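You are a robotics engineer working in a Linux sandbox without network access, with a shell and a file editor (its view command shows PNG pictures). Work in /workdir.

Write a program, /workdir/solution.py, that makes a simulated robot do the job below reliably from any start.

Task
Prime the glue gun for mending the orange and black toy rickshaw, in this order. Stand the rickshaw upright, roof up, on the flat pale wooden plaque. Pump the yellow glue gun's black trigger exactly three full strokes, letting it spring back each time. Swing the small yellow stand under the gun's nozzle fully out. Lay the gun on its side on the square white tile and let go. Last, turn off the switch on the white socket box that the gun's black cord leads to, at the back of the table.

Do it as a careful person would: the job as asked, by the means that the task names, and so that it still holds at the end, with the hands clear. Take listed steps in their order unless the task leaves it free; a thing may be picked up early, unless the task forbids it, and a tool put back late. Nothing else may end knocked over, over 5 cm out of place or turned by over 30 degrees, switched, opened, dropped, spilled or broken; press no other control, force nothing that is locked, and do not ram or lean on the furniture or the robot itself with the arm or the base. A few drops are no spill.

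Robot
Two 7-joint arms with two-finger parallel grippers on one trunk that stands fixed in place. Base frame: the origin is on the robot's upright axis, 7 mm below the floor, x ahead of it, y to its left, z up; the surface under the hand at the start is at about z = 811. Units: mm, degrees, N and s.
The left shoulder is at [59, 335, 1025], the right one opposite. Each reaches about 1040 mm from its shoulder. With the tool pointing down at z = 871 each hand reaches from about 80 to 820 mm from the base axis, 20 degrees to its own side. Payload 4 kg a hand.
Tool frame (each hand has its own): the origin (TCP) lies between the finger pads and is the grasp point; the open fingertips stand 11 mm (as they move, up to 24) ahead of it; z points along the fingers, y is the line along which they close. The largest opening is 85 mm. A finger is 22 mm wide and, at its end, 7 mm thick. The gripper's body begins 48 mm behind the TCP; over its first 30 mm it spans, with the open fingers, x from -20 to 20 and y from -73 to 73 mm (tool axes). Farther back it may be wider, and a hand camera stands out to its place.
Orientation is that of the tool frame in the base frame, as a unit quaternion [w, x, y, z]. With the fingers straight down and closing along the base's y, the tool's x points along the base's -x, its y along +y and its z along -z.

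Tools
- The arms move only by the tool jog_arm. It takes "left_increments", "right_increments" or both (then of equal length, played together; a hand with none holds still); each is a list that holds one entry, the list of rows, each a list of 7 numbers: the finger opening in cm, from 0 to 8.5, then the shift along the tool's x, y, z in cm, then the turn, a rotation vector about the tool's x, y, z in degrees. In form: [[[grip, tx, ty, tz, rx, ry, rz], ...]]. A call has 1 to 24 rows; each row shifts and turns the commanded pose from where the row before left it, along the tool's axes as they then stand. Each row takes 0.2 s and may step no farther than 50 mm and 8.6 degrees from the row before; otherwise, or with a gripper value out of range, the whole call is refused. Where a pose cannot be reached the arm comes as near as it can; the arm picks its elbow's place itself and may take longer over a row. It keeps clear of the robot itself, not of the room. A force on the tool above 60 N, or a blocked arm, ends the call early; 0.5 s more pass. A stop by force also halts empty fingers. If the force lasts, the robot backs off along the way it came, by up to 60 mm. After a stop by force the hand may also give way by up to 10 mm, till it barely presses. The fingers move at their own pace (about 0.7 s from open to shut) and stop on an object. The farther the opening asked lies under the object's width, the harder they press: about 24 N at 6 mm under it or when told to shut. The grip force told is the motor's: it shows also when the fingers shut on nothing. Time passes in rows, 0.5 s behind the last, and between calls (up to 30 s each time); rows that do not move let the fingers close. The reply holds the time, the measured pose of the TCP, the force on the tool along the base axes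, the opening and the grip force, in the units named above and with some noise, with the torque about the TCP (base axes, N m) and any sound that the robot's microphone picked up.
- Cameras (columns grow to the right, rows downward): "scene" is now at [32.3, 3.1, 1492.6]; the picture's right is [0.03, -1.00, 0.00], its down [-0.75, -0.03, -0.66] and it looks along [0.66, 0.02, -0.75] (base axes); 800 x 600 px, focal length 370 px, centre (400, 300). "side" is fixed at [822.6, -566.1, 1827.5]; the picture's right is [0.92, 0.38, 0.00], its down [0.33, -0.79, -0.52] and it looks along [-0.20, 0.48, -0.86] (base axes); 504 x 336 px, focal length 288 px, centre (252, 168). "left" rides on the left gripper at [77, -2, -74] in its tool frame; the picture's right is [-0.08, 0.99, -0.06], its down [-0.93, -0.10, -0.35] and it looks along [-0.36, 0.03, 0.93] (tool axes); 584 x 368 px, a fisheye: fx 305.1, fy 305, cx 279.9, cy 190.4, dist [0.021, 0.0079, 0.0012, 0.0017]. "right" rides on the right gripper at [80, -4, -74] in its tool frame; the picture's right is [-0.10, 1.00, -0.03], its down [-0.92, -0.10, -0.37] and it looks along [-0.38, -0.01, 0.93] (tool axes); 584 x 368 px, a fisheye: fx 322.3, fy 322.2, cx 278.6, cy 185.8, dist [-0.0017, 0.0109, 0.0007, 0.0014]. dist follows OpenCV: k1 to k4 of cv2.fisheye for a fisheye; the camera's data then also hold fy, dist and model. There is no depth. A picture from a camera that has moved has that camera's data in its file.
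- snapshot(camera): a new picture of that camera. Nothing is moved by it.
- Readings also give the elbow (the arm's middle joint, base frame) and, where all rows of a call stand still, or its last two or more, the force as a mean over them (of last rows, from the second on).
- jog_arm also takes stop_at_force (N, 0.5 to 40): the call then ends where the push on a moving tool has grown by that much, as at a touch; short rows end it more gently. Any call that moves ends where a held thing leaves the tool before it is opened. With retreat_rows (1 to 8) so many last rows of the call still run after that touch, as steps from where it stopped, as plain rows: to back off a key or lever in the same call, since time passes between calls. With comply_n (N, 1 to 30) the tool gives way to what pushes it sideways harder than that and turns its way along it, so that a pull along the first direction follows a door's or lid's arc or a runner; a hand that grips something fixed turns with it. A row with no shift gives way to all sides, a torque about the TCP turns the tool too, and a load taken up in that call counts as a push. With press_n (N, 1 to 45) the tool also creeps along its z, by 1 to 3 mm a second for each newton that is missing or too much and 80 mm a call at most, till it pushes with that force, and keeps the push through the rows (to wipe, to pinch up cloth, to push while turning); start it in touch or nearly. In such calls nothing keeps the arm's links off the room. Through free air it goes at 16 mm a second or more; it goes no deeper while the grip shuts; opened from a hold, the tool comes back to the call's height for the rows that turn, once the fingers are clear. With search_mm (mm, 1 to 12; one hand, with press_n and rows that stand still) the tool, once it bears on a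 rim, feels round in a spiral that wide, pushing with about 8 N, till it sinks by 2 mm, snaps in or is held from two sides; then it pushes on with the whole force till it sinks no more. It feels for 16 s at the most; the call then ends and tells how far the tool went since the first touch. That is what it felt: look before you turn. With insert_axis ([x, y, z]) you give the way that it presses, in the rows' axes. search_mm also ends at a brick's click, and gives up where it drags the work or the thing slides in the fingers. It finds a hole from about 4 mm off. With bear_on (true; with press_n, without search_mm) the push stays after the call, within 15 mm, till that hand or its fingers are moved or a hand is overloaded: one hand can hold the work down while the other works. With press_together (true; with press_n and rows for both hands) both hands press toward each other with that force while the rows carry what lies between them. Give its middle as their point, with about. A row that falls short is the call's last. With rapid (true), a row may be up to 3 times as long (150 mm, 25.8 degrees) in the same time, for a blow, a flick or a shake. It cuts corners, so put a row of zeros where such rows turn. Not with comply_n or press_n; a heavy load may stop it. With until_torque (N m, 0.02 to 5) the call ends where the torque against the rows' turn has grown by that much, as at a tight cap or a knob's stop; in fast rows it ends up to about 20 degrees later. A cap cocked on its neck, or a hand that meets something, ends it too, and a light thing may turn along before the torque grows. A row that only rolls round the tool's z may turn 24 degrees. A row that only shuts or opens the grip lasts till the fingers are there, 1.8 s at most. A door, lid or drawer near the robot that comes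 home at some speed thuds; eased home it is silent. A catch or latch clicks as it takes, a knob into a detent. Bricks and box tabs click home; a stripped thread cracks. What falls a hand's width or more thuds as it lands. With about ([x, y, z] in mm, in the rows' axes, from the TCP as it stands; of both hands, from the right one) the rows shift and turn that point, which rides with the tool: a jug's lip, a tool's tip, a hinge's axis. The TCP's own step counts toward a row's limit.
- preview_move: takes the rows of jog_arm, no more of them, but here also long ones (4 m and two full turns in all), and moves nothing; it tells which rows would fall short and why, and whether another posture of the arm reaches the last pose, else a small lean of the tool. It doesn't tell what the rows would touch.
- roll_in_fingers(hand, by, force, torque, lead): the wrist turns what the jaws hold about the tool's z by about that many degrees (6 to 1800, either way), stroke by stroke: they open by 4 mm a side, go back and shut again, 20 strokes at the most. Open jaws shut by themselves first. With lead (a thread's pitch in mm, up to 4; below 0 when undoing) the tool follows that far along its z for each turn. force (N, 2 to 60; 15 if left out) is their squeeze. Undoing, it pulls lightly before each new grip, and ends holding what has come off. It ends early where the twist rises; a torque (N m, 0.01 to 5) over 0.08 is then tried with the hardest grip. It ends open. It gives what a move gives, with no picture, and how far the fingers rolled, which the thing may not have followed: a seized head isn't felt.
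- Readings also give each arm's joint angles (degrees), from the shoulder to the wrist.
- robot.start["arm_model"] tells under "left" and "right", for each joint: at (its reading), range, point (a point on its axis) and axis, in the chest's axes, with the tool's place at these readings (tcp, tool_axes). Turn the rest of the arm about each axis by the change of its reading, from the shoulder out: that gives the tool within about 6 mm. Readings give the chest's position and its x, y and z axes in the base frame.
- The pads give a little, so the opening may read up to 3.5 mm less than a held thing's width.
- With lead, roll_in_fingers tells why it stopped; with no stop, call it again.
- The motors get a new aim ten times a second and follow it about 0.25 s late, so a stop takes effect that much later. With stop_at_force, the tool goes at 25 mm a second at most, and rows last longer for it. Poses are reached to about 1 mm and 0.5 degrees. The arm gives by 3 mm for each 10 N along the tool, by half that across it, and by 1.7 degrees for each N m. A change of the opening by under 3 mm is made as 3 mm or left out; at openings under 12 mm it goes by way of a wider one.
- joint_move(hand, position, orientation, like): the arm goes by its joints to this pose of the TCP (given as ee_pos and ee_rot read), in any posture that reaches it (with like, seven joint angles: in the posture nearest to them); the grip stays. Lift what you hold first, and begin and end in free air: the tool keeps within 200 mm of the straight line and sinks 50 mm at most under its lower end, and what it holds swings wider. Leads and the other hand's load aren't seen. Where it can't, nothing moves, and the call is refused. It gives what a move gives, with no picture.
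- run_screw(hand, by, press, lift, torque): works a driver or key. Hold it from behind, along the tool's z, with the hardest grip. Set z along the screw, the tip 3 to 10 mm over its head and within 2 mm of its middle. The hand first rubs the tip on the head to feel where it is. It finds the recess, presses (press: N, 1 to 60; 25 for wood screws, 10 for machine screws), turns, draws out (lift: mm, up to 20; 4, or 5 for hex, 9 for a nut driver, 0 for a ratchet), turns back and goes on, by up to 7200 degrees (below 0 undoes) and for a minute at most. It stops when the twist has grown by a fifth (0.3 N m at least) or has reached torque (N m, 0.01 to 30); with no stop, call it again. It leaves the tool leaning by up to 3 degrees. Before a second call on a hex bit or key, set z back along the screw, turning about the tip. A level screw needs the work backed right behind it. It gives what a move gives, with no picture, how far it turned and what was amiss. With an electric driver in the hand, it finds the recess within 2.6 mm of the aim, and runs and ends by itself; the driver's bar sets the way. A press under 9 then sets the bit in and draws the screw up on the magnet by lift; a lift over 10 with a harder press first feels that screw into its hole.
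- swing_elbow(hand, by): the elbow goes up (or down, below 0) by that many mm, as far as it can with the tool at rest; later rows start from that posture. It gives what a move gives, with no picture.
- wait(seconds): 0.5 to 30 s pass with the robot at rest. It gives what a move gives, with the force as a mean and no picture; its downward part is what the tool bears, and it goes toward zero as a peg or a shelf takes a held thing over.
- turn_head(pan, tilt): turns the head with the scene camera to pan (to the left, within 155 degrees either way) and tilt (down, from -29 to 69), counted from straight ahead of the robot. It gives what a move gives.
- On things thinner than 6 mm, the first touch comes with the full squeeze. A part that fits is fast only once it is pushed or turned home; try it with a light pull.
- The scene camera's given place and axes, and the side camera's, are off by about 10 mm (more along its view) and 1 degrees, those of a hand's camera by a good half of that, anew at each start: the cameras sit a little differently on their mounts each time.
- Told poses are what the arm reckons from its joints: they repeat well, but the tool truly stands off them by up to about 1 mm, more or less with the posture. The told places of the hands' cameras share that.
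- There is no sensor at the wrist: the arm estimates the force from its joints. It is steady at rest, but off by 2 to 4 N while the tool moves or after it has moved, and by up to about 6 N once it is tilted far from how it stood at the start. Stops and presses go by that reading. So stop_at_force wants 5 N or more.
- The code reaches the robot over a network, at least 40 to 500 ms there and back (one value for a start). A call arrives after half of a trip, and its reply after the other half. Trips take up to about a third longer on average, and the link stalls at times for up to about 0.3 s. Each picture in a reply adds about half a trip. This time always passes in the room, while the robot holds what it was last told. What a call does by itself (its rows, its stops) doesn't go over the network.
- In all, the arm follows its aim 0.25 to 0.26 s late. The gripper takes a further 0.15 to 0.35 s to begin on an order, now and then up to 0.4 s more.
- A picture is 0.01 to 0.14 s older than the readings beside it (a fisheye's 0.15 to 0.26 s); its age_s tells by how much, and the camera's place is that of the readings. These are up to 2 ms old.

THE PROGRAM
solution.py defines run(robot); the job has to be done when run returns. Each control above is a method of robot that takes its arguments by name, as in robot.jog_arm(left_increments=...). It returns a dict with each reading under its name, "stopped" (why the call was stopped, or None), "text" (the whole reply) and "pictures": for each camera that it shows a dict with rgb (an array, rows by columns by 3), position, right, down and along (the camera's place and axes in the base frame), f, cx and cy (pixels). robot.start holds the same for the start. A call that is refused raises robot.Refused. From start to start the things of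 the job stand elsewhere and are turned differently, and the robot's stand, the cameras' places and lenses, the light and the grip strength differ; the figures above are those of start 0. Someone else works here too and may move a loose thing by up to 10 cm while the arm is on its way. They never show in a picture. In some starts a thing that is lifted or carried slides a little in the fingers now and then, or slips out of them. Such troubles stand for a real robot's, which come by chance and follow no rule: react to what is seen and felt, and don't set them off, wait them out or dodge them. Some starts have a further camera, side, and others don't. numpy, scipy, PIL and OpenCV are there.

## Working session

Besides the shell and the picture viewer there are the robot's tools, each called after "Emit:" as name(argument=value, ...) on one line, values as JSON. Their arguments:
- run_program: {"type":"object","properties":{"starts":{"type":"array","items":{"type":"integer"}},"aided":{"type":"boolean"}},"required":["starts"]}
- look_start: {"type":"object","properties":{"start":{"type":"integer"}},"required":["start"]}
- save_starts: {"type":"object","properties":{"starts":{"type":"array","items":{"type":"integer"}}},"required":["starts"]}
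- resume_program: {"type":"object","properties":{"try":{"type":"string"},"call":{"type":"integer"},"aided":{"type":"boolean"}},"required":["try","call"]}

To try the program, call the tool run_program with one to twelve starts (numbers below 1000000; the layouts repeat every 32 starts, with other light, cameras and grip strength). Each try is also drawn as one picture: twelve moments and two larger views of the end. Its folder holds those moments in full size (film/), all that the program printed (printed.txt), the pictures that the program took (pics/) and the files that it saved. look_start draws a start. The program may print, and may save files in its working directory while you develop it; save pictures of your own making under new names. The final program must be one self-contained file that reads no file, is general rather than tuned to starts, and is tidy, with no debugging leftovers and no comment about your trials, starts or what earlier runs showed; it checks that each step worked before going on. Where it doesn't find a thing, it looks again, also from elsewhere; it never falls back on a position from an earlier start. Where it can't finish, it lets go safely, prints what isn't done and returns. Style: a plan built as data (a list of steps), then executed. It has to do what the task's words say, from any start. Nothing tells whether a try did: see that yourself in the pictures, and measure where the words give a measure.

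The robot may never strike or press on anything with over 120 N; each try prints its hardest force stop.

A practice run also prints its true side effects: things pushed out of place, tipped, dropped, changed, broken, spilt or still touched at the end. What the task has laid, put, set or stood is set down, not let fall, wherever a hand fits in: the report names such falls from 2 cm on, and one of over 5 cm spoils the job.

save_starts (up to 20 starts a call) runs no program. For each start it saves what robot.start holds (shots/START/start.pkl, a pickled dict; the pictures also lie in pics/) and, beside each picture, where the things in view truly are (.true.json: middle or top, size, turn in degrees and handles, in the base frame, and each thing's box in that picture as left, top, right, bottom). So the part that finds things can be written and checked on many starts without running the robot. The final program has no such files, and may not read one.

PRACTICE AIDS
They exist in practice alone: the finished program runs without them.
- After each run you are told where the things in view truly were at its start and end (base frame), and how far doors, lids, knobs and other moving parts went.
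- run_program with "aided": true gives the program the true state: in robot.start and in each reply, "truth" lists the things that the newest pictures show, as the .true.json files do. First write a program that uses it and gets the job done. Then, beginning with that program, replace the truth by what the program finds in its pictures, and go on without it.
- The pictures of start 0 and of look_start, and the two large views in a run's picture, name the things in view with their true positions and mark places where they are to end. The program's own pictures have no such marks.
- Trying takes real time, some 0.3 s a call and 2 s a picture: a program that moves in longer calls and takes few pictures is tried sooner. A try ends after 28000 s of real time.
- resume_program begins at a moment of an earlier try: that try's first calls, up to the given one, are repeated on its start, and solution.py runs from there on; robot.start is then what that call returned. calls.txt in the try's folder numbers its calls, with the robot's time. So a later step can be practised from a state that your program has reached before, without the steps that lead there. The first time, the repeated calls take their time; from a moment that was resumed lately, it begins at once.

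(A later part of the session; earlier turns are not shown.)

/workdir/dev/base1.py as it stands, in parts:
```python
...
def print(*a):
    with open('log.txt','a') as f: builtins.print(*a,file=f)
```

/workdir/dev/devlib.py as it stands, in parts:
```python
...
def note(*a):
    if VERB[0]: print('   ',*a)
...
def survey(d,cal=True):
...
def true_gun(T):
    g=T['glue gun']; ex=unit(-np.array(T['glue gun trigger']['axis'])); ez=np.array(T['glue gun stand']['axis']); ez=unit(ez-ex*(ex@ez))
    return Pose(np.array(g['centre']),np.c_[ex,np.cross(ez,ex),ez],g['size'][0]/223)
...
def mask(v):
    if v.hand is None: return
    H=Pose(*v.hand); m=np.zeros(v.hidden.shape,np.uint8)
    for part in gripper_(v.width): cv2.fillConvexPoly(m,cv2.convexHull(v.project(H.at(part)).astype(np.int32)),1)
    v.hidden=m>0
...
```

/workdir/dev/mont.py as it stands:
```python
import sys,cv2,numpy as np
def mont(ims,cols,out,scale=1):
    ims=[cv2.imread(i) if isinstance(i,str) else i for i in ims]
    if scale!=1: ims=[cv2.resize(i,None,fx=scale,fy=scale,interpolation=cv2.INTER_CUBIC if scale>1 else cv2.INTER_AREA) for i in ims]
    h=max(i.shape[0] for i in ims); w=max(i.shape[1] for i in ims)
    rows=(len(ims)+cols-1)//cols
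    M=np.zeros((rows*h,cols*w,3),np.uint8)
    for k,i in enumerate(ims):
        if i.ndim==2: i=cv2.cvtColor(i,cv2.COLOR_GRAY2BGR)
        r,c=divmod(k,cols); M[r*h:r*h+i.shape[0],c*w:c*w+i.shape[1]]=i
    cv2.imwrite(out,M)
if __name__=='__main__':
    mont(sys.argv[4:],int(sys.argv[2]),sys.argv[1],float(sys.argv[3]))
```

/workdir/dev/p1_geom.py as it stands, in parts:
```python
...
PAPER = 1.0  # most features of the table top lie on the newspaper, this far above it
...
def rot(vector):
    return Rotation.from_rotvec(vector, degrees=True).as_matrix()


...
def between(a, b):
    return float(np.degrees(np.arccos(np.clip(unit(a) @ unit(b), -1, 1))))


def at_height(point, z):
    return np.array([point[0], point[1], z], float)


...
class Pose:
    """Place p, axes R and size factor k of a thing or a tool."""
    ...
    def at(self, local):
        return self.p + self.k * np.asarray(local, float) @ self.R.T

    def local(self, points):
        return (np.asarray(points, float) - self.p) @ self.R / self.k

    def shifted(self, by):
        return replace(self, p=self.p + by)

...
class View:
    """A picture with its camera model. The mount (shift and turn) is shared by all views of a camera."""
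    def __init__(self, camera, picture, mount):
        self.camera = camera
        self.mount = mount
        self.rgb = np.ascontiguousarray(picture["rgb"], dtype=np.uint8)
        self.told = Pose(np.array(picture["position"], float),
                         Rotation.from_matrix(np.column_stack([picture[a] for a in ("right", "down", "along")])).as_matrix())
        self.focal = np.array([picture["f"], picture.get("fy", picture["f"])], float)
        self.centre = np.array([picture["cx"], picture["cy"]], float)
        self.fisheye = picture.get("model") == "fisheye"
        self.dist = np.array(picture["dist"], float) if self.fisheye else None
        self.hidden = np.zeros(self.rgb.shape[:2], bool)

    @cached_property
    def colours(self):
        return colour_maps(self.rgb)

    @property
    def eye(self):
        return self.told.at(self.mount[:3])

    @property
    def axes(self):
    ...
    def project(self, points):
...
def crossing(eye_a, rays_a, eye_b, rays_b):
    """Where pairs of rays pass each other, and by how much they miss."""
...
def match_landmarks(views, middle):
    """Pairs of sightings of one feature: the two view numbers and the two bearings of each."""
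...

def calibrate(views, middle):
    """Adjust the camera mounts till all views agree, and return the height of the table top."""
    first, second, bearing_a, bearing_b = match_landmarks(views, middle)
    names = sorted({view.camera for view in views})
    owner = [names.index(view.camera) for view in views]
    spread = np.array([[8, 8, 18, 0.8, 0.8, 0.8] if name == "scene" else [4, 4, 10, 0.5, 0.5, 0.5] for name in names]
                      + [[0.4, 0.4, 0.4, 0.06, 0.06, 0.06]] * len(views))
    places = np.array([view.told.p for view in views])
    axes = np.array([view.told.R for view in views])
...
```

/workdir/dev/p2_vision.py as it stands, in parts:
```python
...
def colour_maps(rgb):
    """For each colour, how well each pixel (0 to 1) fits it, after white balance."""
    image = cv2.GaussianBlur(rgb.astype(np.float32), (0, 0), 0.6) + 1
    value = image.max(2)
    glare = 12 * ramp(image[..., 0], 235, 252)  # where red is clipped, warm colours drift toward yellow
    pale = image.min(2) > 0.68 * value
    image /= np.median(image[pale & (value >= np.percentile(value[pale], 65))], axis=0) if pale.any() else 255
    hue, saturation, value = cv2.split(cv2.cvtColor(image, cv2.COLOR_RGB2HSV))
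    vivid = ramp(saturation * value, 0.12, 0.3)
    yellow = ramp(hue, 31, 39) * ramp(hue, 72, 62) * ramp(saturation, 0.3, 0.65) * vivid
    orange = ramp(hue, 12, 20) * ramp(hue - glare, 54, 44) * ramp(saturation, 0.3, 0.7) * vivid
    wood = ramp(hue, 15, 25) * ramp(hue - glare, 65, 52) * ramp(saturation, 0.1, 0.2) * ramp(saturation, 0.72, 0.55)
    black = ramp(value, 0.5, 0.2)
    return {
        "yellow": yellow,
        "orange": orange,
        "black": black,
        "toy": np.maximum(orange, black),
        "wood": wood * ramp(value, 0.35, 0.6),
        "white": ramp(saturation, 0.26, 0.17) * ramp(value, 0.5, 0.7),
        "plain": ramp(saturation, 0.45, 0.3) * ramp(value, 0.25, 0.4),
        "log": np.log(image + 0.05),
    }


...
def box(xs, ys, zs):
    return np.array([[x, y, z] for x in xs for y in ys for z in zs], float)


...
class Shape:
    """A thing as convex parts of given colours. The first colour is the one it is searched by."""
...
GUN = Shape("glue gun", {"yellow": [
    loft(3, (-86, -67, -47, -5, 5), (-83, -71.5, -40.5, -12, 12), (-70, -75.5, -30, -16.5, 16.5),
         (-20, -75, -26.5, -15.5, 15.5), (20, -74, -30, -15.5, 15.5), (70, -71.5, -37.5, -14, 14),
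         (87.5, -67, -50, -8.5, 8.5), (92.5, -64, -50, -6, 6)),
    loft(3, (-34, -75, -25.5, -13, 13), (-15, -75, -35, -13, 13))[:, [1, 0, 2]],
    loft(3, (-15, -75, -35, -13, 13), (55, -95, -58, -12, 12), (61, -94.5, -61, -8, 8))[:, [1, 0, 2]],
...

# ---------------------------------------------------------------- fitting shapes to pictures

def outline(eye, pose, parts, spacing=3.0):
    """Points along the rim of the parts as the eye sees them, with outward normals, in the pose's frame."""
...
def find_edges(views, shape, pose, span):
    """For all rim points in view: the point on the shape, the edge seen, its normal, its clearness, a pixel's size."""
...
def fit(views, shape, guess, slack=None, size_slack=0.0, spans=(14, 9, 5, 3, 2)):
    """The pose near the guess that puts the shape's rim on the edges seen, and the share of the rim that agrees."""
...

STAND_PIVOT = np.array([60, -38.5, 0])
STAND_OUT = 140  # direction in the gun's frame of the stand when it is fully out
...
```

Emit:
run_program(starts=[0,2], aided=true)

```text
start 0: the program ran to its end; ended at 187 s after 112 calls; force stops 0; side effects: none; picture: runs/008_start0/film.png
truly, at the start (base frame, mm): toy rickshaw middle [487.0, 342.0, 843.0], turned -59.0 degrees; wooden plaque middle [352.0, 324.0, 817.0], turned 94.0 degrees; glue gun trigger middle [606.0, 36.0, 833.0], slid to -0.0 (shut 0.0, open 15.0); glue gun stand middle [689.0, 42.0, 843.0], turned to 0.0 degrees (shut 0.0, open 80.0); glue gun middle [620.0, 55.0, 834.0], turned 14.0 degrees; ceramic tile middle [315.0, -137.0, 815.0], turned -40.0 degrees; socket switch middle [973.0, -398.0, 864.0], turned to 10.0 degrees (shut -10.0, open 10.0); rear axle middle [583.0, -174.0, 824.0], turned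 to 0.0 degrees (shut 0.0, open 360.0); toy truck middle [595.0, -209.0, 838.0], turned -72.0 degrees; toy wheel middle [448.0, 360.0, 820.0], turned -70.0 degrees; front axle middle [606.0, -242.0, 824.0], turned to 0.0 degrees (shut 0.0, open 360.0); glue gun cord middle [621.0, -250.0, 818.0]; red paint jar middle [684.0, 137.0, 831.0], turned -112.0 degrees; yellow paint jar middle [679.0, 104.0, 831.0], turned -144.0 degrees; toy wheel middle [670.0, 249.0, 814.0], turned -84.0 degrees; toy wheel middle [681.0, 268.0, 814.0], turned -59.0 degrees
truly, at the end (base frame, mm): toy rickshaw middle [368.0, 315.0, 856.0], turned -86.0 degrees; wooden plaque middle [353.0, 324.0, 817.0], turned 94.0 degrees; glue gun trigger middle [606.0, 36.0, 833.0], slid to -0.0 (shut 0.0, open 15.0); glue gun stand middle [689.0, 42.0, 843.0], turned to 0.0 degrees (shut 0.0, open 80.0); glue gun middle [620.0, 55.0, 834.0], turned 14.0 degrees; ceramic tile middle [315.0, -137.0, 815.0], turned -40.0 degrees; socket switch middle [973.0, -398.0, 864.0], turned to 10.0 degrees (shut -10.0, open 10.0); toy wheel middle [341.0, 349.0, 833.0], turned -101.0 degrees; sponge middle [462.0, 675.0, 828.0]
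truly, parts that move: glue gun trigger slides from 0 (shut) to 15 (open) mm: -0 at the start, -0 to -0 on the way, -0 at the end; glue gun stand turns from 0 (shut) to 80 (open) degrees: 0 at the start, 0 to 0 on the way, 0 at the end; socket switch turns from -10 (shut) to 10 (open) degrees: 10 at the start, 10 to 10 on the way, 10 at the end; rear axle turns from 0 (shut) to 360 (open) degrees: 0 at the start, 0 to 0 on the way, 0 at the end; front axle turns from 0 (shut) to 360 (open) degrees: 0 at the start, 0 to 0 on the way, 0 at the end
stand the rickshaw on the plaque: the plaque is not in sight
stand the rickshaw on the plaque: the plaque is not in sight
stand the rickshaw on the plaque: the plaque is not in sight
stand the rickshaw on the plaque: the plaque is not in sight
stand the rickshaw on the plaque: the plaque is not in sight
stand the rickshaw on the plaque: the plaque is not in sight
Not done: stand the rickshaw on the plaque; pump the trigger three full strokes; swing the stand fully out; lay the glue gun on the tile; turn off the switch on the socket box

start 2: the program ran to its end; ended at 226 s after 129 calls; force stops 0; side effects: none; picture: runs/008_start2/film.png
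truly, at the start (base frame, mm): toy rickshaw middle [618.0, 374.0, 755.0], turned 60.0 degrees; wooden plaque middle [448.0, 299.0, 732.0], turned -15.0 degrees; glue gun trigger middle [648.0, 112.0, 746.0], slid to -0.0 (shut 0.0, open 14.0); glue gun stand middle [723.0, 101.0, 755.0], turned to 0.0 degrees (shut 0.0, open 80.0); glue gun middle [664.0, 126.0, 747.0], turned 1.0 degrees; ceramic tile middle [388.0, 136.0, 729.0], turned 128.0 degrees; socket switch middle [884.0, -349.0, 775.0], turned to 10.0 degrees (shut -10.0, open 10.0); clay pot middle [595.0, -239.0, 759.0], turned -97.0 degrees; toy truck middle [587.0, -104.0, 750.0], turned -85.0 degrees; front axle middle [590.0, -135.0, 738.0], turned to 0.0 degrees (shut 0.0, open 360.0); glue gun cord middle [575.0, -135.0, 732.0]; rear axle middle [584.0, -70.0, 738.0], turned to 0.0 degrees (shut 0.0, open 360.0); yellow paint jar middle [727.0, 157.0, 744.0], turned -157.0 degrees; red paint jar middle [738.0, 186.0, 744.0], turned -125.0 degrees; toy wheel middle [749.0, 289.0, 729.0], turned -97.0 degrees; blue paint jar middle [759.0, 159.0, 744.0], turned -167.0 degrees
truly, at the end (base frame, mm): toy rickshaw middle [448.0, 299.0, 767.0], turned -17.0 degrees; wooden plaque middle [448.0, 299.0, 732.0], turned -15.0 degrees; glue gun trigger middle [631.0, 114.0, 743.0], slid to -0.0 (shut 0.0, open 14.0); glue gun stand middle [706.0, 98.0, 749.0], turned to 0.0 degrees (shut 0.0, open 80.0); glue gun middle [648.0, 127.0, 744.0], turned -3.0 degrees; ceramic tile middle [388.0, 136.0, 729.0], turned 128.0 degrees; socket switch middle [884.0, -349.0, 775.0], turned to 10.0 degrees (shut -10.0, open 10.0)
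truly, parts that move: glue gun trigger slides from 0 (shut) to 14 (open) mm: -0 at the start, -0 to 12.2 on the way, -0 at the end; glue gun stand turns from 0 (shut) to 80 (open) degrees: 0 at the start, 0 to 0 on the way, 0 at the end; socket switch turns from -10 (shut) to 10 (open) degrees: 10 at the start, 10 to 10 on the way, 10 at the end; front axle turns from 0 (shut) to 360 (open) degrees: 0 at the start, 0 to 0 on the way, 0 at the end; rear axle turns from 0 (shut) to 360 (open) degrees: 0 at the start, 0 to 0 on the way, 0 at the end
pump the trigger three full strokes: the trigger did not go all the way in
pump the trigger three full strokes: the trigger did not go all the way in
pump the trigger three full strokes: the trigger did not go all the way in
pump the trigger three full strokes: the trigger did not go all the way in
pump the trigger three full strokes: the trigger did not go all the way in
Not done: pump the trigger three full strokes; swing the stand fully out; lay the glue gun on the tile; turn off the switch on the socket box
```

```bash
cd /workdir && head -75 runs/008_start0/log.txt | grep -v ' view ' | cut -c1-190; echo; grep -n -m1 -A32 'pump' runs/008_start2/log.txt | grep -v ' view ' | cut -c1-170
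```

```text
   0.0 ===== find the things on the table
   5.5   mv l [ 300.  460. 1130.] h -30 l 10 err 0.4 0.3 F [ 1.9 -1.2 -0.6] w 85.2 0.1 q [103, 80, 64] 
  11.0   mv r [ 299. -460. 1131.] h 30 l 10 err 1.0 0.2 F [0.7 1.6 1.5] w 85.2 0.0 q [103, 80, 56] 
  12.2 locate glue gun scene [0.5, 0.13, 0.11, 0.05, 0.04, 0.05]
  17.3   mv l [ 498.  142. 1069.] h -97 l 15 err 1.3 0.2 F [-0.7 -0.5  0.4] w 85.2 0.1 q [89, 65, 58] 
  21.3   mv l [ 455.  174. 1028.] h -22 l 35 err 0.7 0.3 F [0.  0.4 3.2] w 85.2 0.1 q [123, 24, 7] 
  25.3   mv l [ 515.  168. 1071.] h 53 l 15 err 1.0 0.2 F [-1.   0.8  1.3] w 85.2 0.0 q [88, 64, -80] 
  29.3   mv l [ 300.  460. 1130.] h -30 l 10 err 0.6 0.2 F [ 0.9 -0.1 -0.2] w 85.2 0.1 q [103, 80, 60] 
  33.4   mv r [ 510.  112. 1072.] h 118 l 15 err 0.6 0.2 F [-1.4  0.8 -0.3] w 85.2 0.1 q [55, 77, 62] 
  37.5   mv r [ 480.   60. 1028.] h 43 l 35 err 0.6 0.3 F [0.  0.  0.6] w 85.2 0.0 q [101, 28, -10] 
  41.5   mv r [ 527.   88. 1070.] h -31 l 15 err 1.0 0.3 F [-0.8 -0.4  1.6] w 85.2 0.0 q [58, 74, -72] 
  45.7   mv r [ 298. -461. 1128.] h 30 l 10 err 2.6 0.2 F [-1.5  0.9  1.3] w 85.2 0.1 q [104, 81, 45] 
  45.7 calibrate 1741 1238 [318 576 509 456 595 551 477] 0.31
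  45.7 locate glue gun scene [0.65, 0.1, 0.06, 0.08, 0.02, 0.02]
  45.7 SURVEY guess 856.07 level 815.49 k 0.92 [614.6  61.8 838. ] yaw 13.8 tilt 7.0 ERR [-5.4  6.8  4. ] -0.2 0.3 k 0.919 {'scene': array([-8.2,  4.1, 72.4,  0.3, -0.1,  0.8]), 'left': arra
  51.9 locate rickshaw scene [0.73, 0.54, 0.07, 0.07, 0.16, 0.18]
  51.9 SEEK rickshaw [495.2 328.1 843.5] yaw -59.7 tilt 4.4 ERR [  8.2 -13.9   0.5] -0.7
  55.1 locate plaque scene [0.86, 0.14, 0.25, 0.04, 0.07, 0.03]
  55.1 SEEK plaque [368.3 312.8 821.5] yaw 94.3 tilt 0.0 ERR [ 16.3 -11.2   4.5] 0.3
  57.9 locate tile scene [0.99, 0.18, 0.27, 0.22, 0.09, 0.11]
  57.9 SEEK tile [ 332.  -114.6  818.7] yaw 49.7 tilt 0.0 ERR [17.  22.4  3.7] -0.3
  57.9 ===== stand the rickshaw on the plaque
  64.1   mv l [496. 351. 988.] h -60 l 4 err 0.9 0.2 F [-0.6  0.   0.4] w 70.4 0.0 q [88, 73, 58] 
  64.1 FOLLOW rickshaw 0.83 [487.3 343.1 841.4] yaw -58.3 tilt 2.9 ERR [ 0.3  1.1 -1.6] 0.7
  66.7   mv l [478. 362. 906.] h -59 l 3 err 0.7 0.7 F [-0.3 -0.9  1.1] w 70.4 0.2 q [102, 54, 59] 
  66.7 FOLLOW rickshaw 1.0 [486.  343.9 835.1] yaw -58.7 tilt 3.3 ERR [-1.   1.9 -7.9] 0.3
  70.3   mv l [476. 362. 856.] h -58 l 3 err 1.0 0.6 F [1.9 1.2 1.1] w 70.4 0.1 q [106, 46, 56] 
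  72.1   mv l [477. 362. 856.] h -58 l 3 err 0.8 0.0 F [2.5 0.8 1.4] w 53.2 24.3 q [106, 46, 56] 
  73.4       TRUE toy rickshaw [488.0, 343.0, 870.0] -59.0 5
  73.4   mv l [477. 362. 883.] h -58 l 3 err 0.2 0.0 F [ 0.1 -0.7  1.8] w 53.2 23.5 q [104, 51, 57] 
  73.4 FOLLOW rickshaw 0.76 [488.7 345.9 858.1] yaw -60.0 tilt 5.3 ERR [  0.7   2.9 -11.9] -1.0
  73.4 FOLLOW plaque 0.34 [370.4 313.4 820.4] yaw 94.2 tilt 0.1 ERR [ 18.4 -10.6   3.4] 0.2
  73.4 locate plaque left [0.13, 0.0, 0.0, 0.0, 0.0, 0.0]
  73.4 locate plaque scene [0.1, 0.01, 0.04, 0.04, 0.03, 0.01]
  73.4   -> None
  73.4 TROUBLE the plaque is not in sight
  75.9       TRUE toy rickshaw [488.0, 343.0, 863.0] -59.0 5
  75.9   mv l [477. 362. 876.] h -58 l 3 err 0.2 0.0 F [1.7 0.  0.6] w 53.2 24.2 q [104, 50, 57] 
  78.4       TRUE toy rickshaw [488.0, 342.0, 854.0] -59.0 5
  78.4   mv l [477. 361. 867.] h -58 l 3 err 1.2 0.0 F [2.  0.7 0.6] w 53.2 23.9 q [105, 48, 56] 
  80.0       TRUE toy rickshaw [477.0, 345.0, 843.0] -65.0 5
  80.0   mv l [477. 361. 867.] h -58 l 3 err 0.1 0.0 F [1.9 0.6 0.8] w 68.0 0.0 q [105, 48, 56] 
  82.1   mv l [480. 366. 997.] h -58 l 2 err 0.8 0.1 F [-0.7  0.2  3.1] w 68.0 0.2 q [92, 70, 60] 
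  82.1 ===== stand the rickshaw on the plaque
  83.5   mv l [466. 359. 986.] h -60 l 5 err 0.8 0.5 F [0.4 0.  1.2] w 71.2 0.0 q [102, 59, 58] 
  83.5 FOLLOW rickshaw 0.85 [478.9 347.3 842.2] yaw -64.7 tilt 3.7 ERR [ 1.9  2.3 -0.8] 0.3
  86.0   mv l [468. 370. 905.] h -65 l 4 err 1.0 0.5 F [ 0.2 -1.6  0.7] w 71.2 0.0 q [107, 48, 67] 
  86.0 FOLLOW rickshaw 1.0 [477.3 347.1 835.2] yaw -64.6 tilt 2.4 ERR [ 0.3  2.1 -7.8] 0.4
  89.7   mv l [469. 367. 855.] h -65 l 4 err 0.7 0.2 F [0.8 1.1 0.6] w 71.2 0.0 q [111, 40, 65] 
  91.6   mv l [469. 367. 856.] h -65 l 4 err 0.3 0.1 F [0.8 1.  1.3] w 52.8 23.5 q [111, 40, 65] 
  92.9       TRUE toy rickshaw [480.0, 346.0, 871.0] -65.0 5
  92.9   mv l [469. 367. 883.] h -65 l 4 err 0.6 0.1 F [0.6 0.3 0.4] w 52.8 23.3 q [109, 45, 66] 
  92.9 FOLLOW rickshaw 0.75 [480.5 348.  857.8] yaw -65.1 tilt 7.5 ERR [  1.5   2.  -12.2] -0.1
  92.9 FOLLOW plaque 0.53 [367.3 311.9 823. ] yaw 92.9 tilt 0.0 ERR [ 15.3 -12.1   6. ] -1.1
  92.9 locate plaque left [0.18, 0.0, 0.0]

73:  88.0 ===== pump the trigger three full strokes
74-  92.1   mv l [616. 121. 880.] h -89 l 7 err 1.5 0.3 F [-1.4  0.5  0.7] w 75.6 0.0 q [76, 59, 50] 
77-  92.1 FOLLOW glue gun 0.93 [663.3 125.7 744.2] yaw 1.1 tilt 4.8 ERR [-0.7 -0.3 -2.8] 0.1 4.9 k 0.948
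78-  94.1   mv l [626. 117. 799.] h -89 l 5 err 0.1 0.1 F [-0.3  0.5  0.1] w 75.6 0.1 q [74, 54, 52] 
80-  94.1 FOLLOW glue gun 0.94 [661.9 124.7 739.8] yaw 0.6 tilt 6.3 ERR [-2.1 -1.3 -7.2] -0.4 0.9 k 0.948
81-  97.5   mv l [629. 112. 750.] h -89 l 5 err 1.0 0.1 F [0.2 1.1 1.5] w 75.6 0.1 q [74, 49, 51] 
82-  99.6       TRUE glue gun trigger 10.0
83-  99.6       heard: click
84-  99.6   mv l [618. 112. 749.] h -90 l 6 err 2.2 0.8 F [-3.2 -0.3  4.6] w 60.9 40.2 q [78, 46, 46] 
85- 112.0 STROKE 0 69.55 38.1 [-3.  -0.1  5.2]
86- 113.4       TRUE glue gun trigger -0.0
87- 113.4   mv l [628. 112. 745.] h -89 l 6 err 3.0 0.2 F [-4.8  0.8  7.9] w 76.8 4.1 q [77, 46, 46] 
88- 113.4 TROUBLE the trigger did not go all the way in
89- 115.2   mv l [628. 112. 745.] h -89 l 6 err 0.3 0.3 F [-1.2  0.4  1.8] w 85.2 0.1 q [77, 46, 46] 
90- 116.8   mv l [619. 114. 821.] h -89 l 7 err 3.9 1.1 F [0.4 0.2 1.3] w 85.2 0.0 q [78, 51, 47] 
91- 116.8 ===== pump the trigger three full strokes
92- 118.0   mv l [613. 114. 871.] h -89 l 6 err 0.5 0.2 F [-0.2 -0.5  0.6] w 75.3 0.0 q [75, 58, 49] 
95- 118.0 FOLLOW glue gun 0.88 [661.3 124.4 742.5] yaw 0.5 tilt 4.4 ERR [-0.7 -0.6 -4.5] 0.5 5.3 k 0.948
96- 119.8   mv l [625. 116. 798.] h -90 l 4 err 0.7 0.5 F [-0.1  0.6  1.4] w 75.3 0.0 q [72, 56, 54] 
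98- 119.8 FOLLOW glue gun 0.95 [659.7 124.5 738.8] yaw -0.0 tilt 5.7 ERR [-2.3 -0.5 -8.2] -0.0 1.2 k 0.948
99- 123.2   mv l [626. 112. 749.] h -90 l 4 err 0.8 0.1 F [0.7 1.4 1.4] w 75.3 0.0 q [73, 51, 53] 
100- 125.1       TRUE glue gun trigger 10.0
101- 125.1       TRUE glue gun [658.0, 126.0, 747.0] 0.0 6
102- 125.1       heard: click
103- 125.1   mv l [615. 112. 749.] h -90 l 5 err 2.9 0.4 F [-2.8 -0.4  5.6] w 60.3 40.0 q [79, 45, 47] 
104- 129.3       TRUE glue gun trigger 11.8
105- 137.6 STROKE 0 67.47 39.9 [-2.7 -0.9  5.7]
```

```bash
cd /workdir && python3 - <<'E'
s=open('/workdir/dev/p1_geom.py').read()
a=s.index("def calibrate(")
s=s[:a]+'''def calibrate(views, middle, anchors):
    """Adjust the camera mounts till all views agree, and return the height of the table top.

    An anchor is a view, a known point, and the place where that view shows the point to be.
    """
    first, second, bearing_a, bearing_b = match_landmarks(views, middle)
    anchors = [(views.index(view), point, (shown - view.eye) @ view.axes) for view, point, shown in anchors]
    names = sorted({view.camera for view in views})
    owner = [names.index(view.camera) for view in views]
    spread = np.array([[8, 8, 18, 0.8, 0.8, 0.8] if name == "scene" else [4, 4, 10, 0.5, 0.5, 0.5] for name in names]
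                      + [[0.4, 0.4, 0.4, 0.06, 0.06, 0.06]] * len(views))
    places = np.array([view.told.p for view in views])
    axes = np.array([view.told.R for view in views])

    def cameras(x):
        change = x[1:].reshape(-1, 6) * spread
        change = change[owner] + change[len(names):]
        return places + np.einsum("nij,nj->ni", axes, change[:, :3]), axes @ rot(change[:, 3:])

    def sightings(eyes, turned):
        """For each pair of rays: its miss in units of the noise, its height, and the noise of that height."""
        rays_a = np.einsum("nij,nj->ni", turned[first], bearing_a)
        rays_b = np.einsum("nij,nj->ni", turned[second], bearing_b)
        points, miss = crossing(eyes[first], rays_a, eyes[second], rays_b)
        noise = np.linalg.norm(np.hstack([points - eyes[first], points - eyes[second]]), axis=1) / 700
        return miss / noise, points[:, 2], noise * np.hypot(2, 1 / (np.linalg.norm(rays_a - rays_b, axis=1) + 1e-3))

    def residuals(x, tolerance, on_table):
        eyes, turned = cameras(x)
        miss, heights, noise = sightings(eyes, turned)
        errors = np.concatenate([miss, ((heights - x[0]) / noise)[on_table]]) / tolerance
        return np.concatenate([0.5 * np.sign(errors) * np.sqrt(np.log1p(errors ** 2)), x[1:],
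                               [(x[0] - FIXED[0]) * 5 if FIXED and len(on_table) else 0],  # DEV
                               *(((point - eyes[i]) @ turned[i] - shown) / 0.6 for i, point, shown in anchors)])

    x = np.zeros(1 + spread.size)
    for tolerance in (8, 2):
        x = least_squares(residuals, x, args=(tolerance, []), max_nfev=12).x
    for _ in range(2):
        miss, heights, _ = sightings(*cameras(x))
        sound = heights[abs(miss) < 2]
        x[0] = sound[np.argmax((abs(sound[:, None] - sound[::3]) < 2).sum(1))]
        on_table = (abs(heights - x[0]) < 5) & (abs(miss) < 2)
        x = least_squares(residuals, x, args=(1, on_table), max_nfev=12).x
    for view, number in zip(views, owner):
        view.mount[:] = x[1:].reshape(-1, 6)[number] * spread[number]
    note("calibrate", len(first), on_table.sum(), np.bincount(np.r_[first, second]), np.median(abs(miss)))  # DEV
    return float(x[0]) - PAPER
FIXED = []  # DEV
'''
open('/workdir/dev/p1_geom.py','w').write(s)
E
cat > /tmp/b.py <<'E'
exec(open('/workdir/dev/devlib.py').read())
for s in eval(sys.argv[1]):
    for fixed in (0,1):
        V,T,M,tz=survey(f'runs/007_start{s}',False); V=[v for v in V if v.camera!='side'][:-2]
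        for v in V: mask(v)
        true=np.mean([T[n]['foot_top_z'][0] for n in('ceramic tile','wooden plaque','clay saucer','clay pot')])
        FIXED[:]=[true+1] if fixed else []
        tz=calibrate(V,at_height(true_gun(T).at([0,100,0]),true),[])
        print(s,fixed,round(tz-true,1),M['left'],M['right'],M['scene'])
    pickle.dump((M,tz),open(f'runs/007_start{s}/cal.pkl','wb'))
E
(python3 /tmp/b.py 2,8,10 > /tmp/g.txt &  python3 /tmp/b.py 13,17,19 > /tmp/t.txt; wait); cat /tmp/g.txt /tmp/t.txt
cat > /tmp/c.py <<'E'
exec(open('/workdir/dev/devlib.py').read())
PADS=Shape('f',{'black':[box((-11,11),(42.6*s,48.6*s),(-24,9)) for s in(1,-1)]},0,0)
ims=[]
for s in (2,8,10,13,17,19):
    V,T,M,tz=survey(f'runs/007_start{s}')
    for c in('left','right'):
        vs=[v for v in V if v.camera==c and v.tag=='view'][1:4]; o=[]
        for v in vs:
            H=Pose(*v.hand); q,ql=fit([v],PADS,H,slack=(14,0.3),spans=(3,2,1,.6)); o.append([*H.local(q.p),ql*10])
        print(s,c,*np.array(o))
        if s in(2,13):
            im=cv2.resize(np.clip((v.rgb[...,::-1]/255.)**.6*255,0,255).astype(np.uint8),None,fx=3,fy=3,interpolation=cv2.INTER_CUBIC)
            for a in v.project(H.at(outline(v.eye,H,PADS.layers['black'],1.5)[0])): cv2.circle(im,np.round(a*3+1).astype(int),1,(0,0,255),-1)
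            for y in(-46,46):
                u,w=(v.project(H.at([0,y,-5]))*3).astype(int); ims.append(im[w-170:w+150,u-170:u+170])
mont(ims,4,'/tmp/m.png')
E
python3 /tmp/c.py
```

```text
2 0 0.3 [ 4.5 -0.4 -1.9 -0.2  0.2  0.1] [  0.1  -0.7 -13.7   0.7  -0.1  -0.3] [-0.1  6.8 -7.1  0.7  1.1  0.1]
2 1 0.0 [ 4.5 -0.6 -1.6 -0.2  0.2  0.1] [  0.1  -0.9 -13.4   0.7  -0.1  -0.3] [-0.1  6.9 -6.9  0.7  1.1  0.1]
8 0 0.4 [-5.2  3.9 -0.3 -0.2  0.1  0.3] [-8.5 -3.2 -1.8  0.  -0.1  1. ] [ 7.4  3.6  1.2 -0.4  0.   0.8]
8 1 0.0 [-5.2  3.8  0.1 -0.2  0.1  0.3] [-8.5 -3.4 -1.5  0.  -0.1  1. ] [ 7.4  3.6  1.2 -0.4  0.   0.8]
10 0 -2.4 [ 2.  -1.3 -9.7 -0.8 -0.2  0.3] [-2.8  0.3 -2.5 -0.5 -0.3 -0.4] [ 0.5  2.6 25.9  0.  -0.2  0.5]
10 1 -0.1 [  2.4  -0.6 -11.8  -0.8  -0.2   0.3] [-2.9  1.3 -4.4 -0.5 -0.4 -0.4] [ 0.6  1.4 24.6  0.  -0.2  0.5]
13 0 0.1 [  1.   -0.8 -17.4  -0.5   0.3  -0.6] [ 2.2 -2.9 -4.5  0.1  0.  -0.2] [ 7.6 -2.5  3.5 -0.6 -0.3  0.5]
13 1 0.0 [  1.   -0.8 -17.3  -0.5   0.3  -0.6] [ 2.2 -3.  -4.5  0.1  0.  -0.2] [ 7.6 -2.5  3.5 -0.6 -0.3  0.5]
17 0 -0.2 [ -1.   -1.2 -13.7  -0.   -0.2   0.1] [ 3.5 -0.6  2.8  0.6  0.2 -0.5] [  9.5 -10.2  -3.8   0.9  -0.5   0.9]
17 1 -0.0 [ -1.   -1.1 -13.8  -0.   -0.2   0.1] [ 3.5 -0.6  2.7  0.6  0.2 -0.5] [  9.5 -10.3  -3.9   0.9  -0.5   0.9]
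19 0 2.2 [ 2.5  0.9 -5.9  0.4  0.1 -0.2] [ 4.1 -1.1  9.9  0.3  0.1  0. ] [-7.2  3.8 -4.7 -0.2  0.4 -0.4]
19 1 0.1 [ 2.4  0.2 -4.   0.4  0.1 -0.2] [ 4.1 -1.7 11.8  0.3  0.1  0. ] [-7.3  4.6 -3.2 -0.2  0.4 -0.4]
2 left [0.3 0.4 0.7 6. ] [1.1 0.6 1.5 5.7] [ 0.9 -0.3 -1.2  6.8]
2 right [ 0.2  0.5 -1.6  5.4] [ 1.  -0.1 -1.3  6. ] [0.9 0.2 0.9 6.1]
8 left [-0.2  0.2  0.2  6. ] [0.8 0.4 1.2 5.2] [ 0.6  0.9 -1.8  4.2]
8 right [-0.1  0.9 -3.2  5.4] [ 0.1 -0.   0.8  5.2] [-0.8  0.3  0.1  5.6]
10 left [ 1.   0.6 -0.4  4.6] [ 1.   0.5 -0.3  4.8] [-4.  -1.9  4.2  4.3]
10 right [ 0.5 -0.2  0.8  5. ] [ 1.1 -0.   0.6  5.5] [0.9 0.3 0.2 5.6]
13 left [ 0.4  0.8 -1.1  6.2] [ 1.4  0.8 -0.4  5.2] [ 0.8  0.6 -0.3  5.7]
13 right [-4.2 -1.2  3.   4.4] [1.6 0.7 0.5 5.9] [1.5 0.6 0.2 6.5]
17 left [0.3 0.2 0.7 5.8] [0.7 0.6 0.6 4.9] [0.1 0.5 0.5 5.4]
17 right [-3.6 -0.8  3.7  4.7] [0.9 0.  1.1 5.3] [0.3 0.3 0.5 5.4]
19 left [0.4 0.6 2.2 5.8] [0.5 0.2 2.2 5.2] [0.1 0.4 1.7 5.5]
19 right [0.1 1.  2.8 4.4] [0.6 0.5 2.6 5.9] [0.7 0.4 2.1 6. ]
```

View /tmp/m.png

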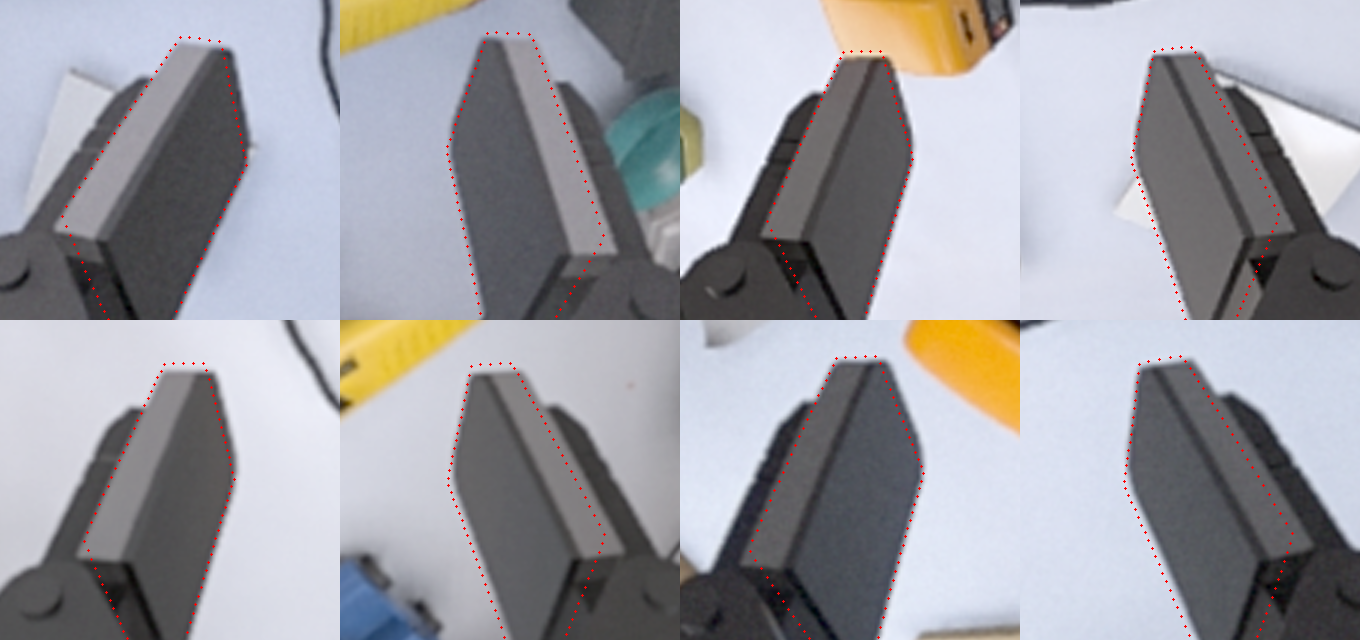

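```bash
cd /workdir && python3 - <<'E'
s=open('/workdir/dev/p2_vision.py').read()
s=s.replace('''        "black": black,
''','''        "black": black,
        "dark": 1.5 * (1 - value),
''')
s=s.replace('''

# ---------------------------------------------------------------- fitting shapes''','''
# in the tool frame: the pads of the wide open fingers and the links behind them
FINGERS = Shape("fingers", {"dark": [part * [1, side, 1] for side in (1, -1) for part in (
    box((-11, 11), (42.6, 48.7), (-29, 8)),
    np.concatenate([box((-7.5, 7.5), (46, 52), [1]), box((-7.5, 7.5), (46, 54), (-29, -4))]))]}, rest=0, face=0)


# ---------------------------------------------------------------- fitting shapes''')
s=s.replace('''STAND_PIVOT = ''','''def finger_anchor(views, hand):
    """Ties a hand's camera to its open fingers, which stand out in the mean of its views. The hand is that of the last."""
    mean = views[-1].showing(np.mean([view.rgb for view in views], axis=0))
    shown, agreement = max((fit([mean], FINGERS, hand.shifted(depth * mean.axes[:, 2]), slack=(10, 0.3), spans=(9, 5, 3, 1.5, 1, 0.7))
                            for depth in (0, -10, 10)), key=lambda result: result[1])
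    note("anchor", hand.local(shown.p), agreement)  # DEV
    return [(views[-1], hand.p, shown.p)] if agreement > 0.55 else []


STAND_PIVOT = ''')
open('/workdir/dev/p2_vision.py','w').write(s)
s=open('/workdir/dev/p1_geom.py').read()
s=s.replace('''        self.camera = camera
''','''        self.camera = camera
        self.picture = picture
''').replace('''    @cached_property
''','''    def showing(self, rgb):
        return View(self.camera, {**self.picture, "rgb": rgb}, self.mount)

    @cached_property
''')
open('/workdir/dev/p1_geom.py','w').write(s)
E
cat > /tmp/c.py <<'E'
exec(open('/workdir/dev/devlib.py').read())
ims=[];O=[]
for s in (2,8,10,13,17,19):
    V,T,M,tz=survey(f'runs/007_start{s}')
    for c in('left','right'):
        m=M[c].copy(); o=[]
        for sl in (np.s_[1:4],np.s_[3:6]):
            vs=[v for v in V if v.camera==c and v.tag=='view'][sl]; H=Pose(*vs[-1].hand); M[c][:]=0
            got=[]; note=lambda *a: got.append(a)
            a=finger_anchor(vs,H)
            if not a: print('none',got); continue
            v,p,sh=a[0]; cam=(sh-v.eye)@v.axes
            M[c][:]=m; o.append([*H.local(v.eye+v.axes@cam),got[-1][-1]*10])
        print(s,c,*np.array(o)); O+=o
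        if s in(2,19):
            im=cv2.resize(np.clip((np.mean([w.rgb for w in vs],0)[...,::-1]/255.)**.6*255,0,255).astype(np.uint8),None,fx=3,fy=3,interpolation=cv2.INTER_CUBIC)
            H=Pose(v.eye+v.axes@cam,H.R)
            for a in v.project(H.at(outline(v.eye,H,FINGERS.layers['dark'],1.5)[0])): cv2.circle(im,np.round(a*3+1).astype(int),1,(0,0,255),-1)
            for y in([-46] if c=='left' else [46]):
                u,w=(v.project(H.at([0,y,-5]))*3).astype(int); ims.append(im[w-170:w+170,u-170:u+170])
print(np.mean(O,0),np.std(O,0))
mont(ims,4,'/tmp/m.png')
E
python3 /tmp/c.py
```

```text
2 left [0.9 0.3 2.8 7.4] [1.  0.9 2.6 7.4]
2 right [1.4 0.5 2.2 7.3] [1.2 0.1 2.5 7.3]
8 left [1.5 0.3 1.9 7.7] [1.3 0.3 2.1 7.9]
8 right [0.  0.2 2.2 7.4] [0.5 0.2 2.4 7.3]
10 left [0.9 0.5 1.5 7.2] [1.  0.7 1.3 7.5]
10 right [1.3 0.3 2.  7.4] [0.8 0.4 1.8 7.5]
13 left [1.1 0.7 1.8 7.4] [1.1 0.1 1.8 7.6]
13 right [1.6 0.5 2.3 7.7] [1.2 0.1 2.2 7.7]
17 left [0.7 0.8 2.2 7.7] [0.7 0.5 1.9 8. ]
17 right [1.  0.3 2.4 7.7] [1.5 0.1 2.9 7.7]
19 left [ 1.9  3.4 -4.5  8.2] [1.3 0.3 3.6 8.2]
19 right [1.4 0.4 3.7 8.4] [1.3 0.5 4.  8.4]
[1.1 0.5 2.1 7.7] [0.4 0.6 1.5 0.4]
```

View /tmp/m.png

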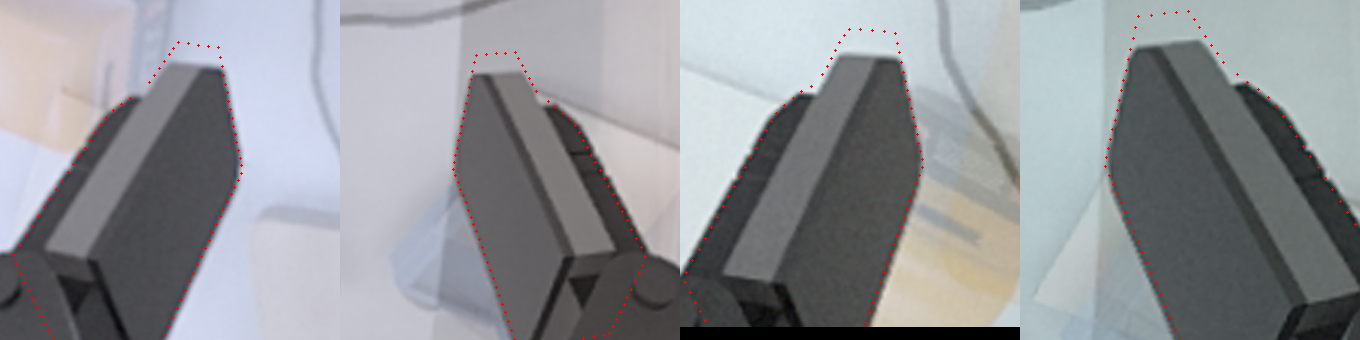

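```bash
cd /workdir && cat > /tmp/d.py <<'E'
exec(open('/workdir/dev/devlib.py').read())
D=[]
for s in (2,8,10,13,17,19):
    V,T,M,tz=survey(f'runs/007_start{s}')
    for c in('left','right'):
        vs=[v for v in V if v.camera==c and v.tag=='view'][1:6]; H=Pose(*vs[-1].hand)
        D.append([vs[-1].showing(np.mean([v.rgb for v in vs],0)),H,H])
def mk(x):
    a,b,yi,yo,t,ly,lz,ly2=x
    return Shape('f',{'dark':[p*[1,s,1] for s in(1,-1) for p in (box((a,b),(yi,yo),(-29,t)),np.r_[box((-7.5,7.5),(46,ly-2),[lz]),box((-7.5,7.5),(46,ly),[lz-5]),box((-7.5,7.5),(46,ly2),[-29])])]},0,0)
x=np.array([-11,11,42.6,48.7,8,52.5,0,52])
def cost(x):
    S=mk(x); c=[]
    for v,H,Q in D:
        l,e,n,cl,px,_=find_edges([v],S,Q,1.5); r=((Q.at(l)-e)*n).sum(1); c.append(np.sum(cl*np.log1p((r/.3)**2))/cl.sum())
    return np.mean(c)
for it in range(4):
    r=minimize(cost,x,method='Nelder-Mead',options=dict(initial_simplex=x+.6*np.eye(9,8),maxfev=150)); x=r.x
    for d in D: d[2]=fit([d[0]],mk(x),d[2],slack=(5,.3),spans=(1.5,1,.7,.7))[0]
    o=np.array([H.local(Q.p) for v,H,Q in D]); m=o.mean(0)
    for d in D: d[2]=d[2].shifted(-d[1].R@m)
    print(np.round(x,2).tolist(),round(r.fun,3),m,o.std(0))
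print(o.T)
E
python3 /tmp/d.py
```

```text
[-9.42, 9.89, 41.87, 49.7, 9.08, 51.59, 0.24, 51.39] 0.958 [0.1 0.3 0. ] [0.2 0.2 0.6]
[-9.31, 9.63, 41.93, 50.0, 9.21, 51.61, 0.87, 51.48] 0.763 [-0.   0.3  0.1] [0.3 0.3 0.6]
[-9.3, 9.61, 41.93, 49.97, 9.26, 51.66, 1.37, 51.41] 0.734 [-0.   0.3  0.1] [0.3 0.3 0.6]
[-9.29, 9.61, 41.93, 49.96, 9.28, 51.68, 1.93, 51.4] 0.698 [-0.   0.3  0.1] [0.3 0.3 0.6]
[[-0.   0.   0.2 -0.7  0.1 -0.1  0.2  0.1 -0.4  0.3  0.   0.1]
 [ 1.   0.1  0.3  0.1  0.6  0.3  0.1  0.1  0.4  0.1  0.2  0.4]
 [ 0.3  0.4 -0.4  0.2 -0.9 -0.3 -0.2 -0.2 -0.3  0.3  1.   1.3]]
```

```bash
cd /workdir && python3 - <<'E'
s=open('/workdir/dev/p2_vision.py').read()
s=s.replace('''    box((-11, 11), (42.6, 48.7), (-29, 8)),
    np.concatenate([box((-7.5, 7.5), (46, 52), [1]), box((-7.5, 7.5), (46, 54), (-29, -4))]))]}''','''    box((-9.3, 9.6), (41.9, 50), (-29, 9.3)),
    np.concatenate([box((-7.5, 7.5), (46, 49.7), [2]), box((-7.5, 7.5), (46, 51.6), (-29, -3))]))]}''')
open('/workdir/dev/p2_vision.py','w').write(s)
E
python3 /tmp/c.py | tail -4
cat > /tmp/b.py <<'E'
exec(open('/workdir/dev/devlib.py').read())
for s in eval(sys.argv[1]):
    M0=survey(f'runs/007_start{s}')[2]
    for idx in ([1,2,3],[1,3],[2,3]):
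        V,T,M,tz=survey(f'runs/007_start{s}',False)
        for v in V: mask(v)
        vs=[v for v in V if v.tag=='clear']; A=[]
        for c in('left','right'):
            h=[[v for v in V if v.camera==c and v.tag=='view'][i] for i in idx]; vs+=h; A+=finger_anchor(h,Pose(*h[-1].hand))
        true=np.mean([T[n]['foot_top_z'][0] for n in('ceramic tile','wooden plaque','clay saucer','clay pot')])
        G=true_gun(T); tz=calibrate(vs,at_height(G.at([0,100,0]),true+30),A)
        q,ql=fit(vs,GUN,replace(G,k=G.k*1.03),size_slack=.05)
        print(s,idx,len(A),round(tz-true,1),*[(M[c]-M0[c])[:3] for c in('left','right','scene')],'gun',q.p-G.p,round(q.k/G.k,3),round(between(q.R[:,2],G.R[:,2]),1))
E
(python3 /tmp/b.py 2,8,10 > /tmp/g.txt &  python3 /tmp/b.py 13,17,19 > /tmp/t.txt; wait); cat /tmp/g.txt /tmp/t.txt
```

```text
17 right [-0.2  0.3 -0.3  8.9] [0.4 0.  0.3 8.9]
19 left [-0.4  0.4  0.7  9.6] [0.1 0.2 0.9 9.6]
19 right [0.1 0.4 1.2 9.8] [0.1 0.4 1.3 9.8]
[-0.   0.4 -0.   8.4] [0.4 0.2 0.6 0.7]
2 [1, 2, 3] 2 -0.1 [-0.6  0.2 -0.3] [-0.2  0.   0.2] [ 4.   0.2 -3.6] gun [ 0.5 -0.9  1.5] 0.997 0.1
2 [1, 3] 2 0.1 [-0.6  0.1 -0.4] [-0.5 -0.2  0.3] [ 4.1  0.3 -2.8] gun [ 0.5 -1.1  1.2] 0.998 0.3
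2 [2, 3] 2 -0.5 [-0.5  0.  -0.2] [-0.5  0.2  0.2] [ 3.4 -3.2 -5.2] gun [-0.  -0.9  1.2] 0.997 0.4
8 [1, 2, 3] 2 0.7 [-0.5  0.2  0.3] [-0.5 -1.  -0.1] [-1.7 -0.2  3.2] gun [-0.8 -0.1  3.5] 0.989 0.7
8 [1, 3] 2 1.1 [-0.4 -0.1  0.4] [-0.6 -1.3 -0.2] [-1.4 -0.4  4. ] gun [-0.8 -0.1  3.4] 0.987 1.0
8 [2, 3] 2 -0.1 [-0.4  0.1  0.4] [-0.5 -1.2 -0.3] [-3.  -0.4  1.6] gun [-0.7 -0.5  3. ] 0.99 0.3
10 [1, 2, 3] 2 -1.5 [-0.8 -0.3  0.6] [-0.4 -0.2  0.6] [ 1.1 -0.1 -6.2] gun [-0.3 -1.   0.5] 1.0 0.5
10 [1, 3] 2 -1.8 [-0.7 -0.3  0.8] [-0.3 -0.2  0.4] [ 0.4 -0.5 -7.8] gun [-0.1 -1.  -0.5] 0.999 1.3
10 [2, 3] 2 -1.8 [-1.2 -0.   0.9] [-0.4  0.1  0.5] [ -0.7  -0.5 -10.4] gun [-0.4 -0.9  0.3] 1.001 0.1
13 [1, 2, 3] 2 -0.4 [-0.2 -0.   0.4] [0.1 0.5 0.6] [-1.7  2.4  0.2] gun [ 0.  -0.5  0.4] 1.001 0.5
13 [1, 3] 2 -0.3 [-0.1 -0.   0.5] [0.2 0.7 0.4] [-3.9  3.5  2.3] gun [-0.5 -0.4  0.6] 0.999 0.3
13 [2, 3] 2 -0.3 [-0.2  0.1  0.7] [-0.1  0.6  0.4] [-3.1  3.  -1. ] gun [ 0.  -0.5  0.3] 1.001 0.6
17 [1, 2, 3] 2 -0.2 [-0.   0.   0.2] [0.2 0.3 0.3] [-2.8  1.8 -2.5] gun [-0.6 -0.1  0.4] 1.002 0.8
17 [1, 3] 2 1.5 [ 0.  -0.5  0.6] [ 0.3 -0.1  0.4] [-4.8  2.5  1.8] gun [-1.2  0.4  1.6] 0.999 0.5
17 [2, 3] 2 -0.7 [-0.4 -0.1  0.2] [-0.4 -0.   0.1] [-4.3  2.2 -3.1] gun [-0.1 -0.2  0.1] 1.003 0.7
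19 [1, 2, 3] 2 2.1 [-0.1  0.  -0.9] [-0.3  0.6 -1. ] [ 4.5 -1.4 -0.8] gun [-1.2  0.1  3.5] 0.993 0.7
19 [1, 3] 2 3.2 [-0.1 -0.5 -0.7] [-0.3  0.7 -1.1] [ 4.1 -2.5  0.9] gun [-1.5  0.2  3.9] 0.992 0.6
19 [2, 3] 2 1.9 [-0.3 -0.1 -0.9] [-0.4  0.5 -1.1] [ 5.1 -1.5 -1. ] gun [-1.1  0.1  3.3] 0.994 0.7
```

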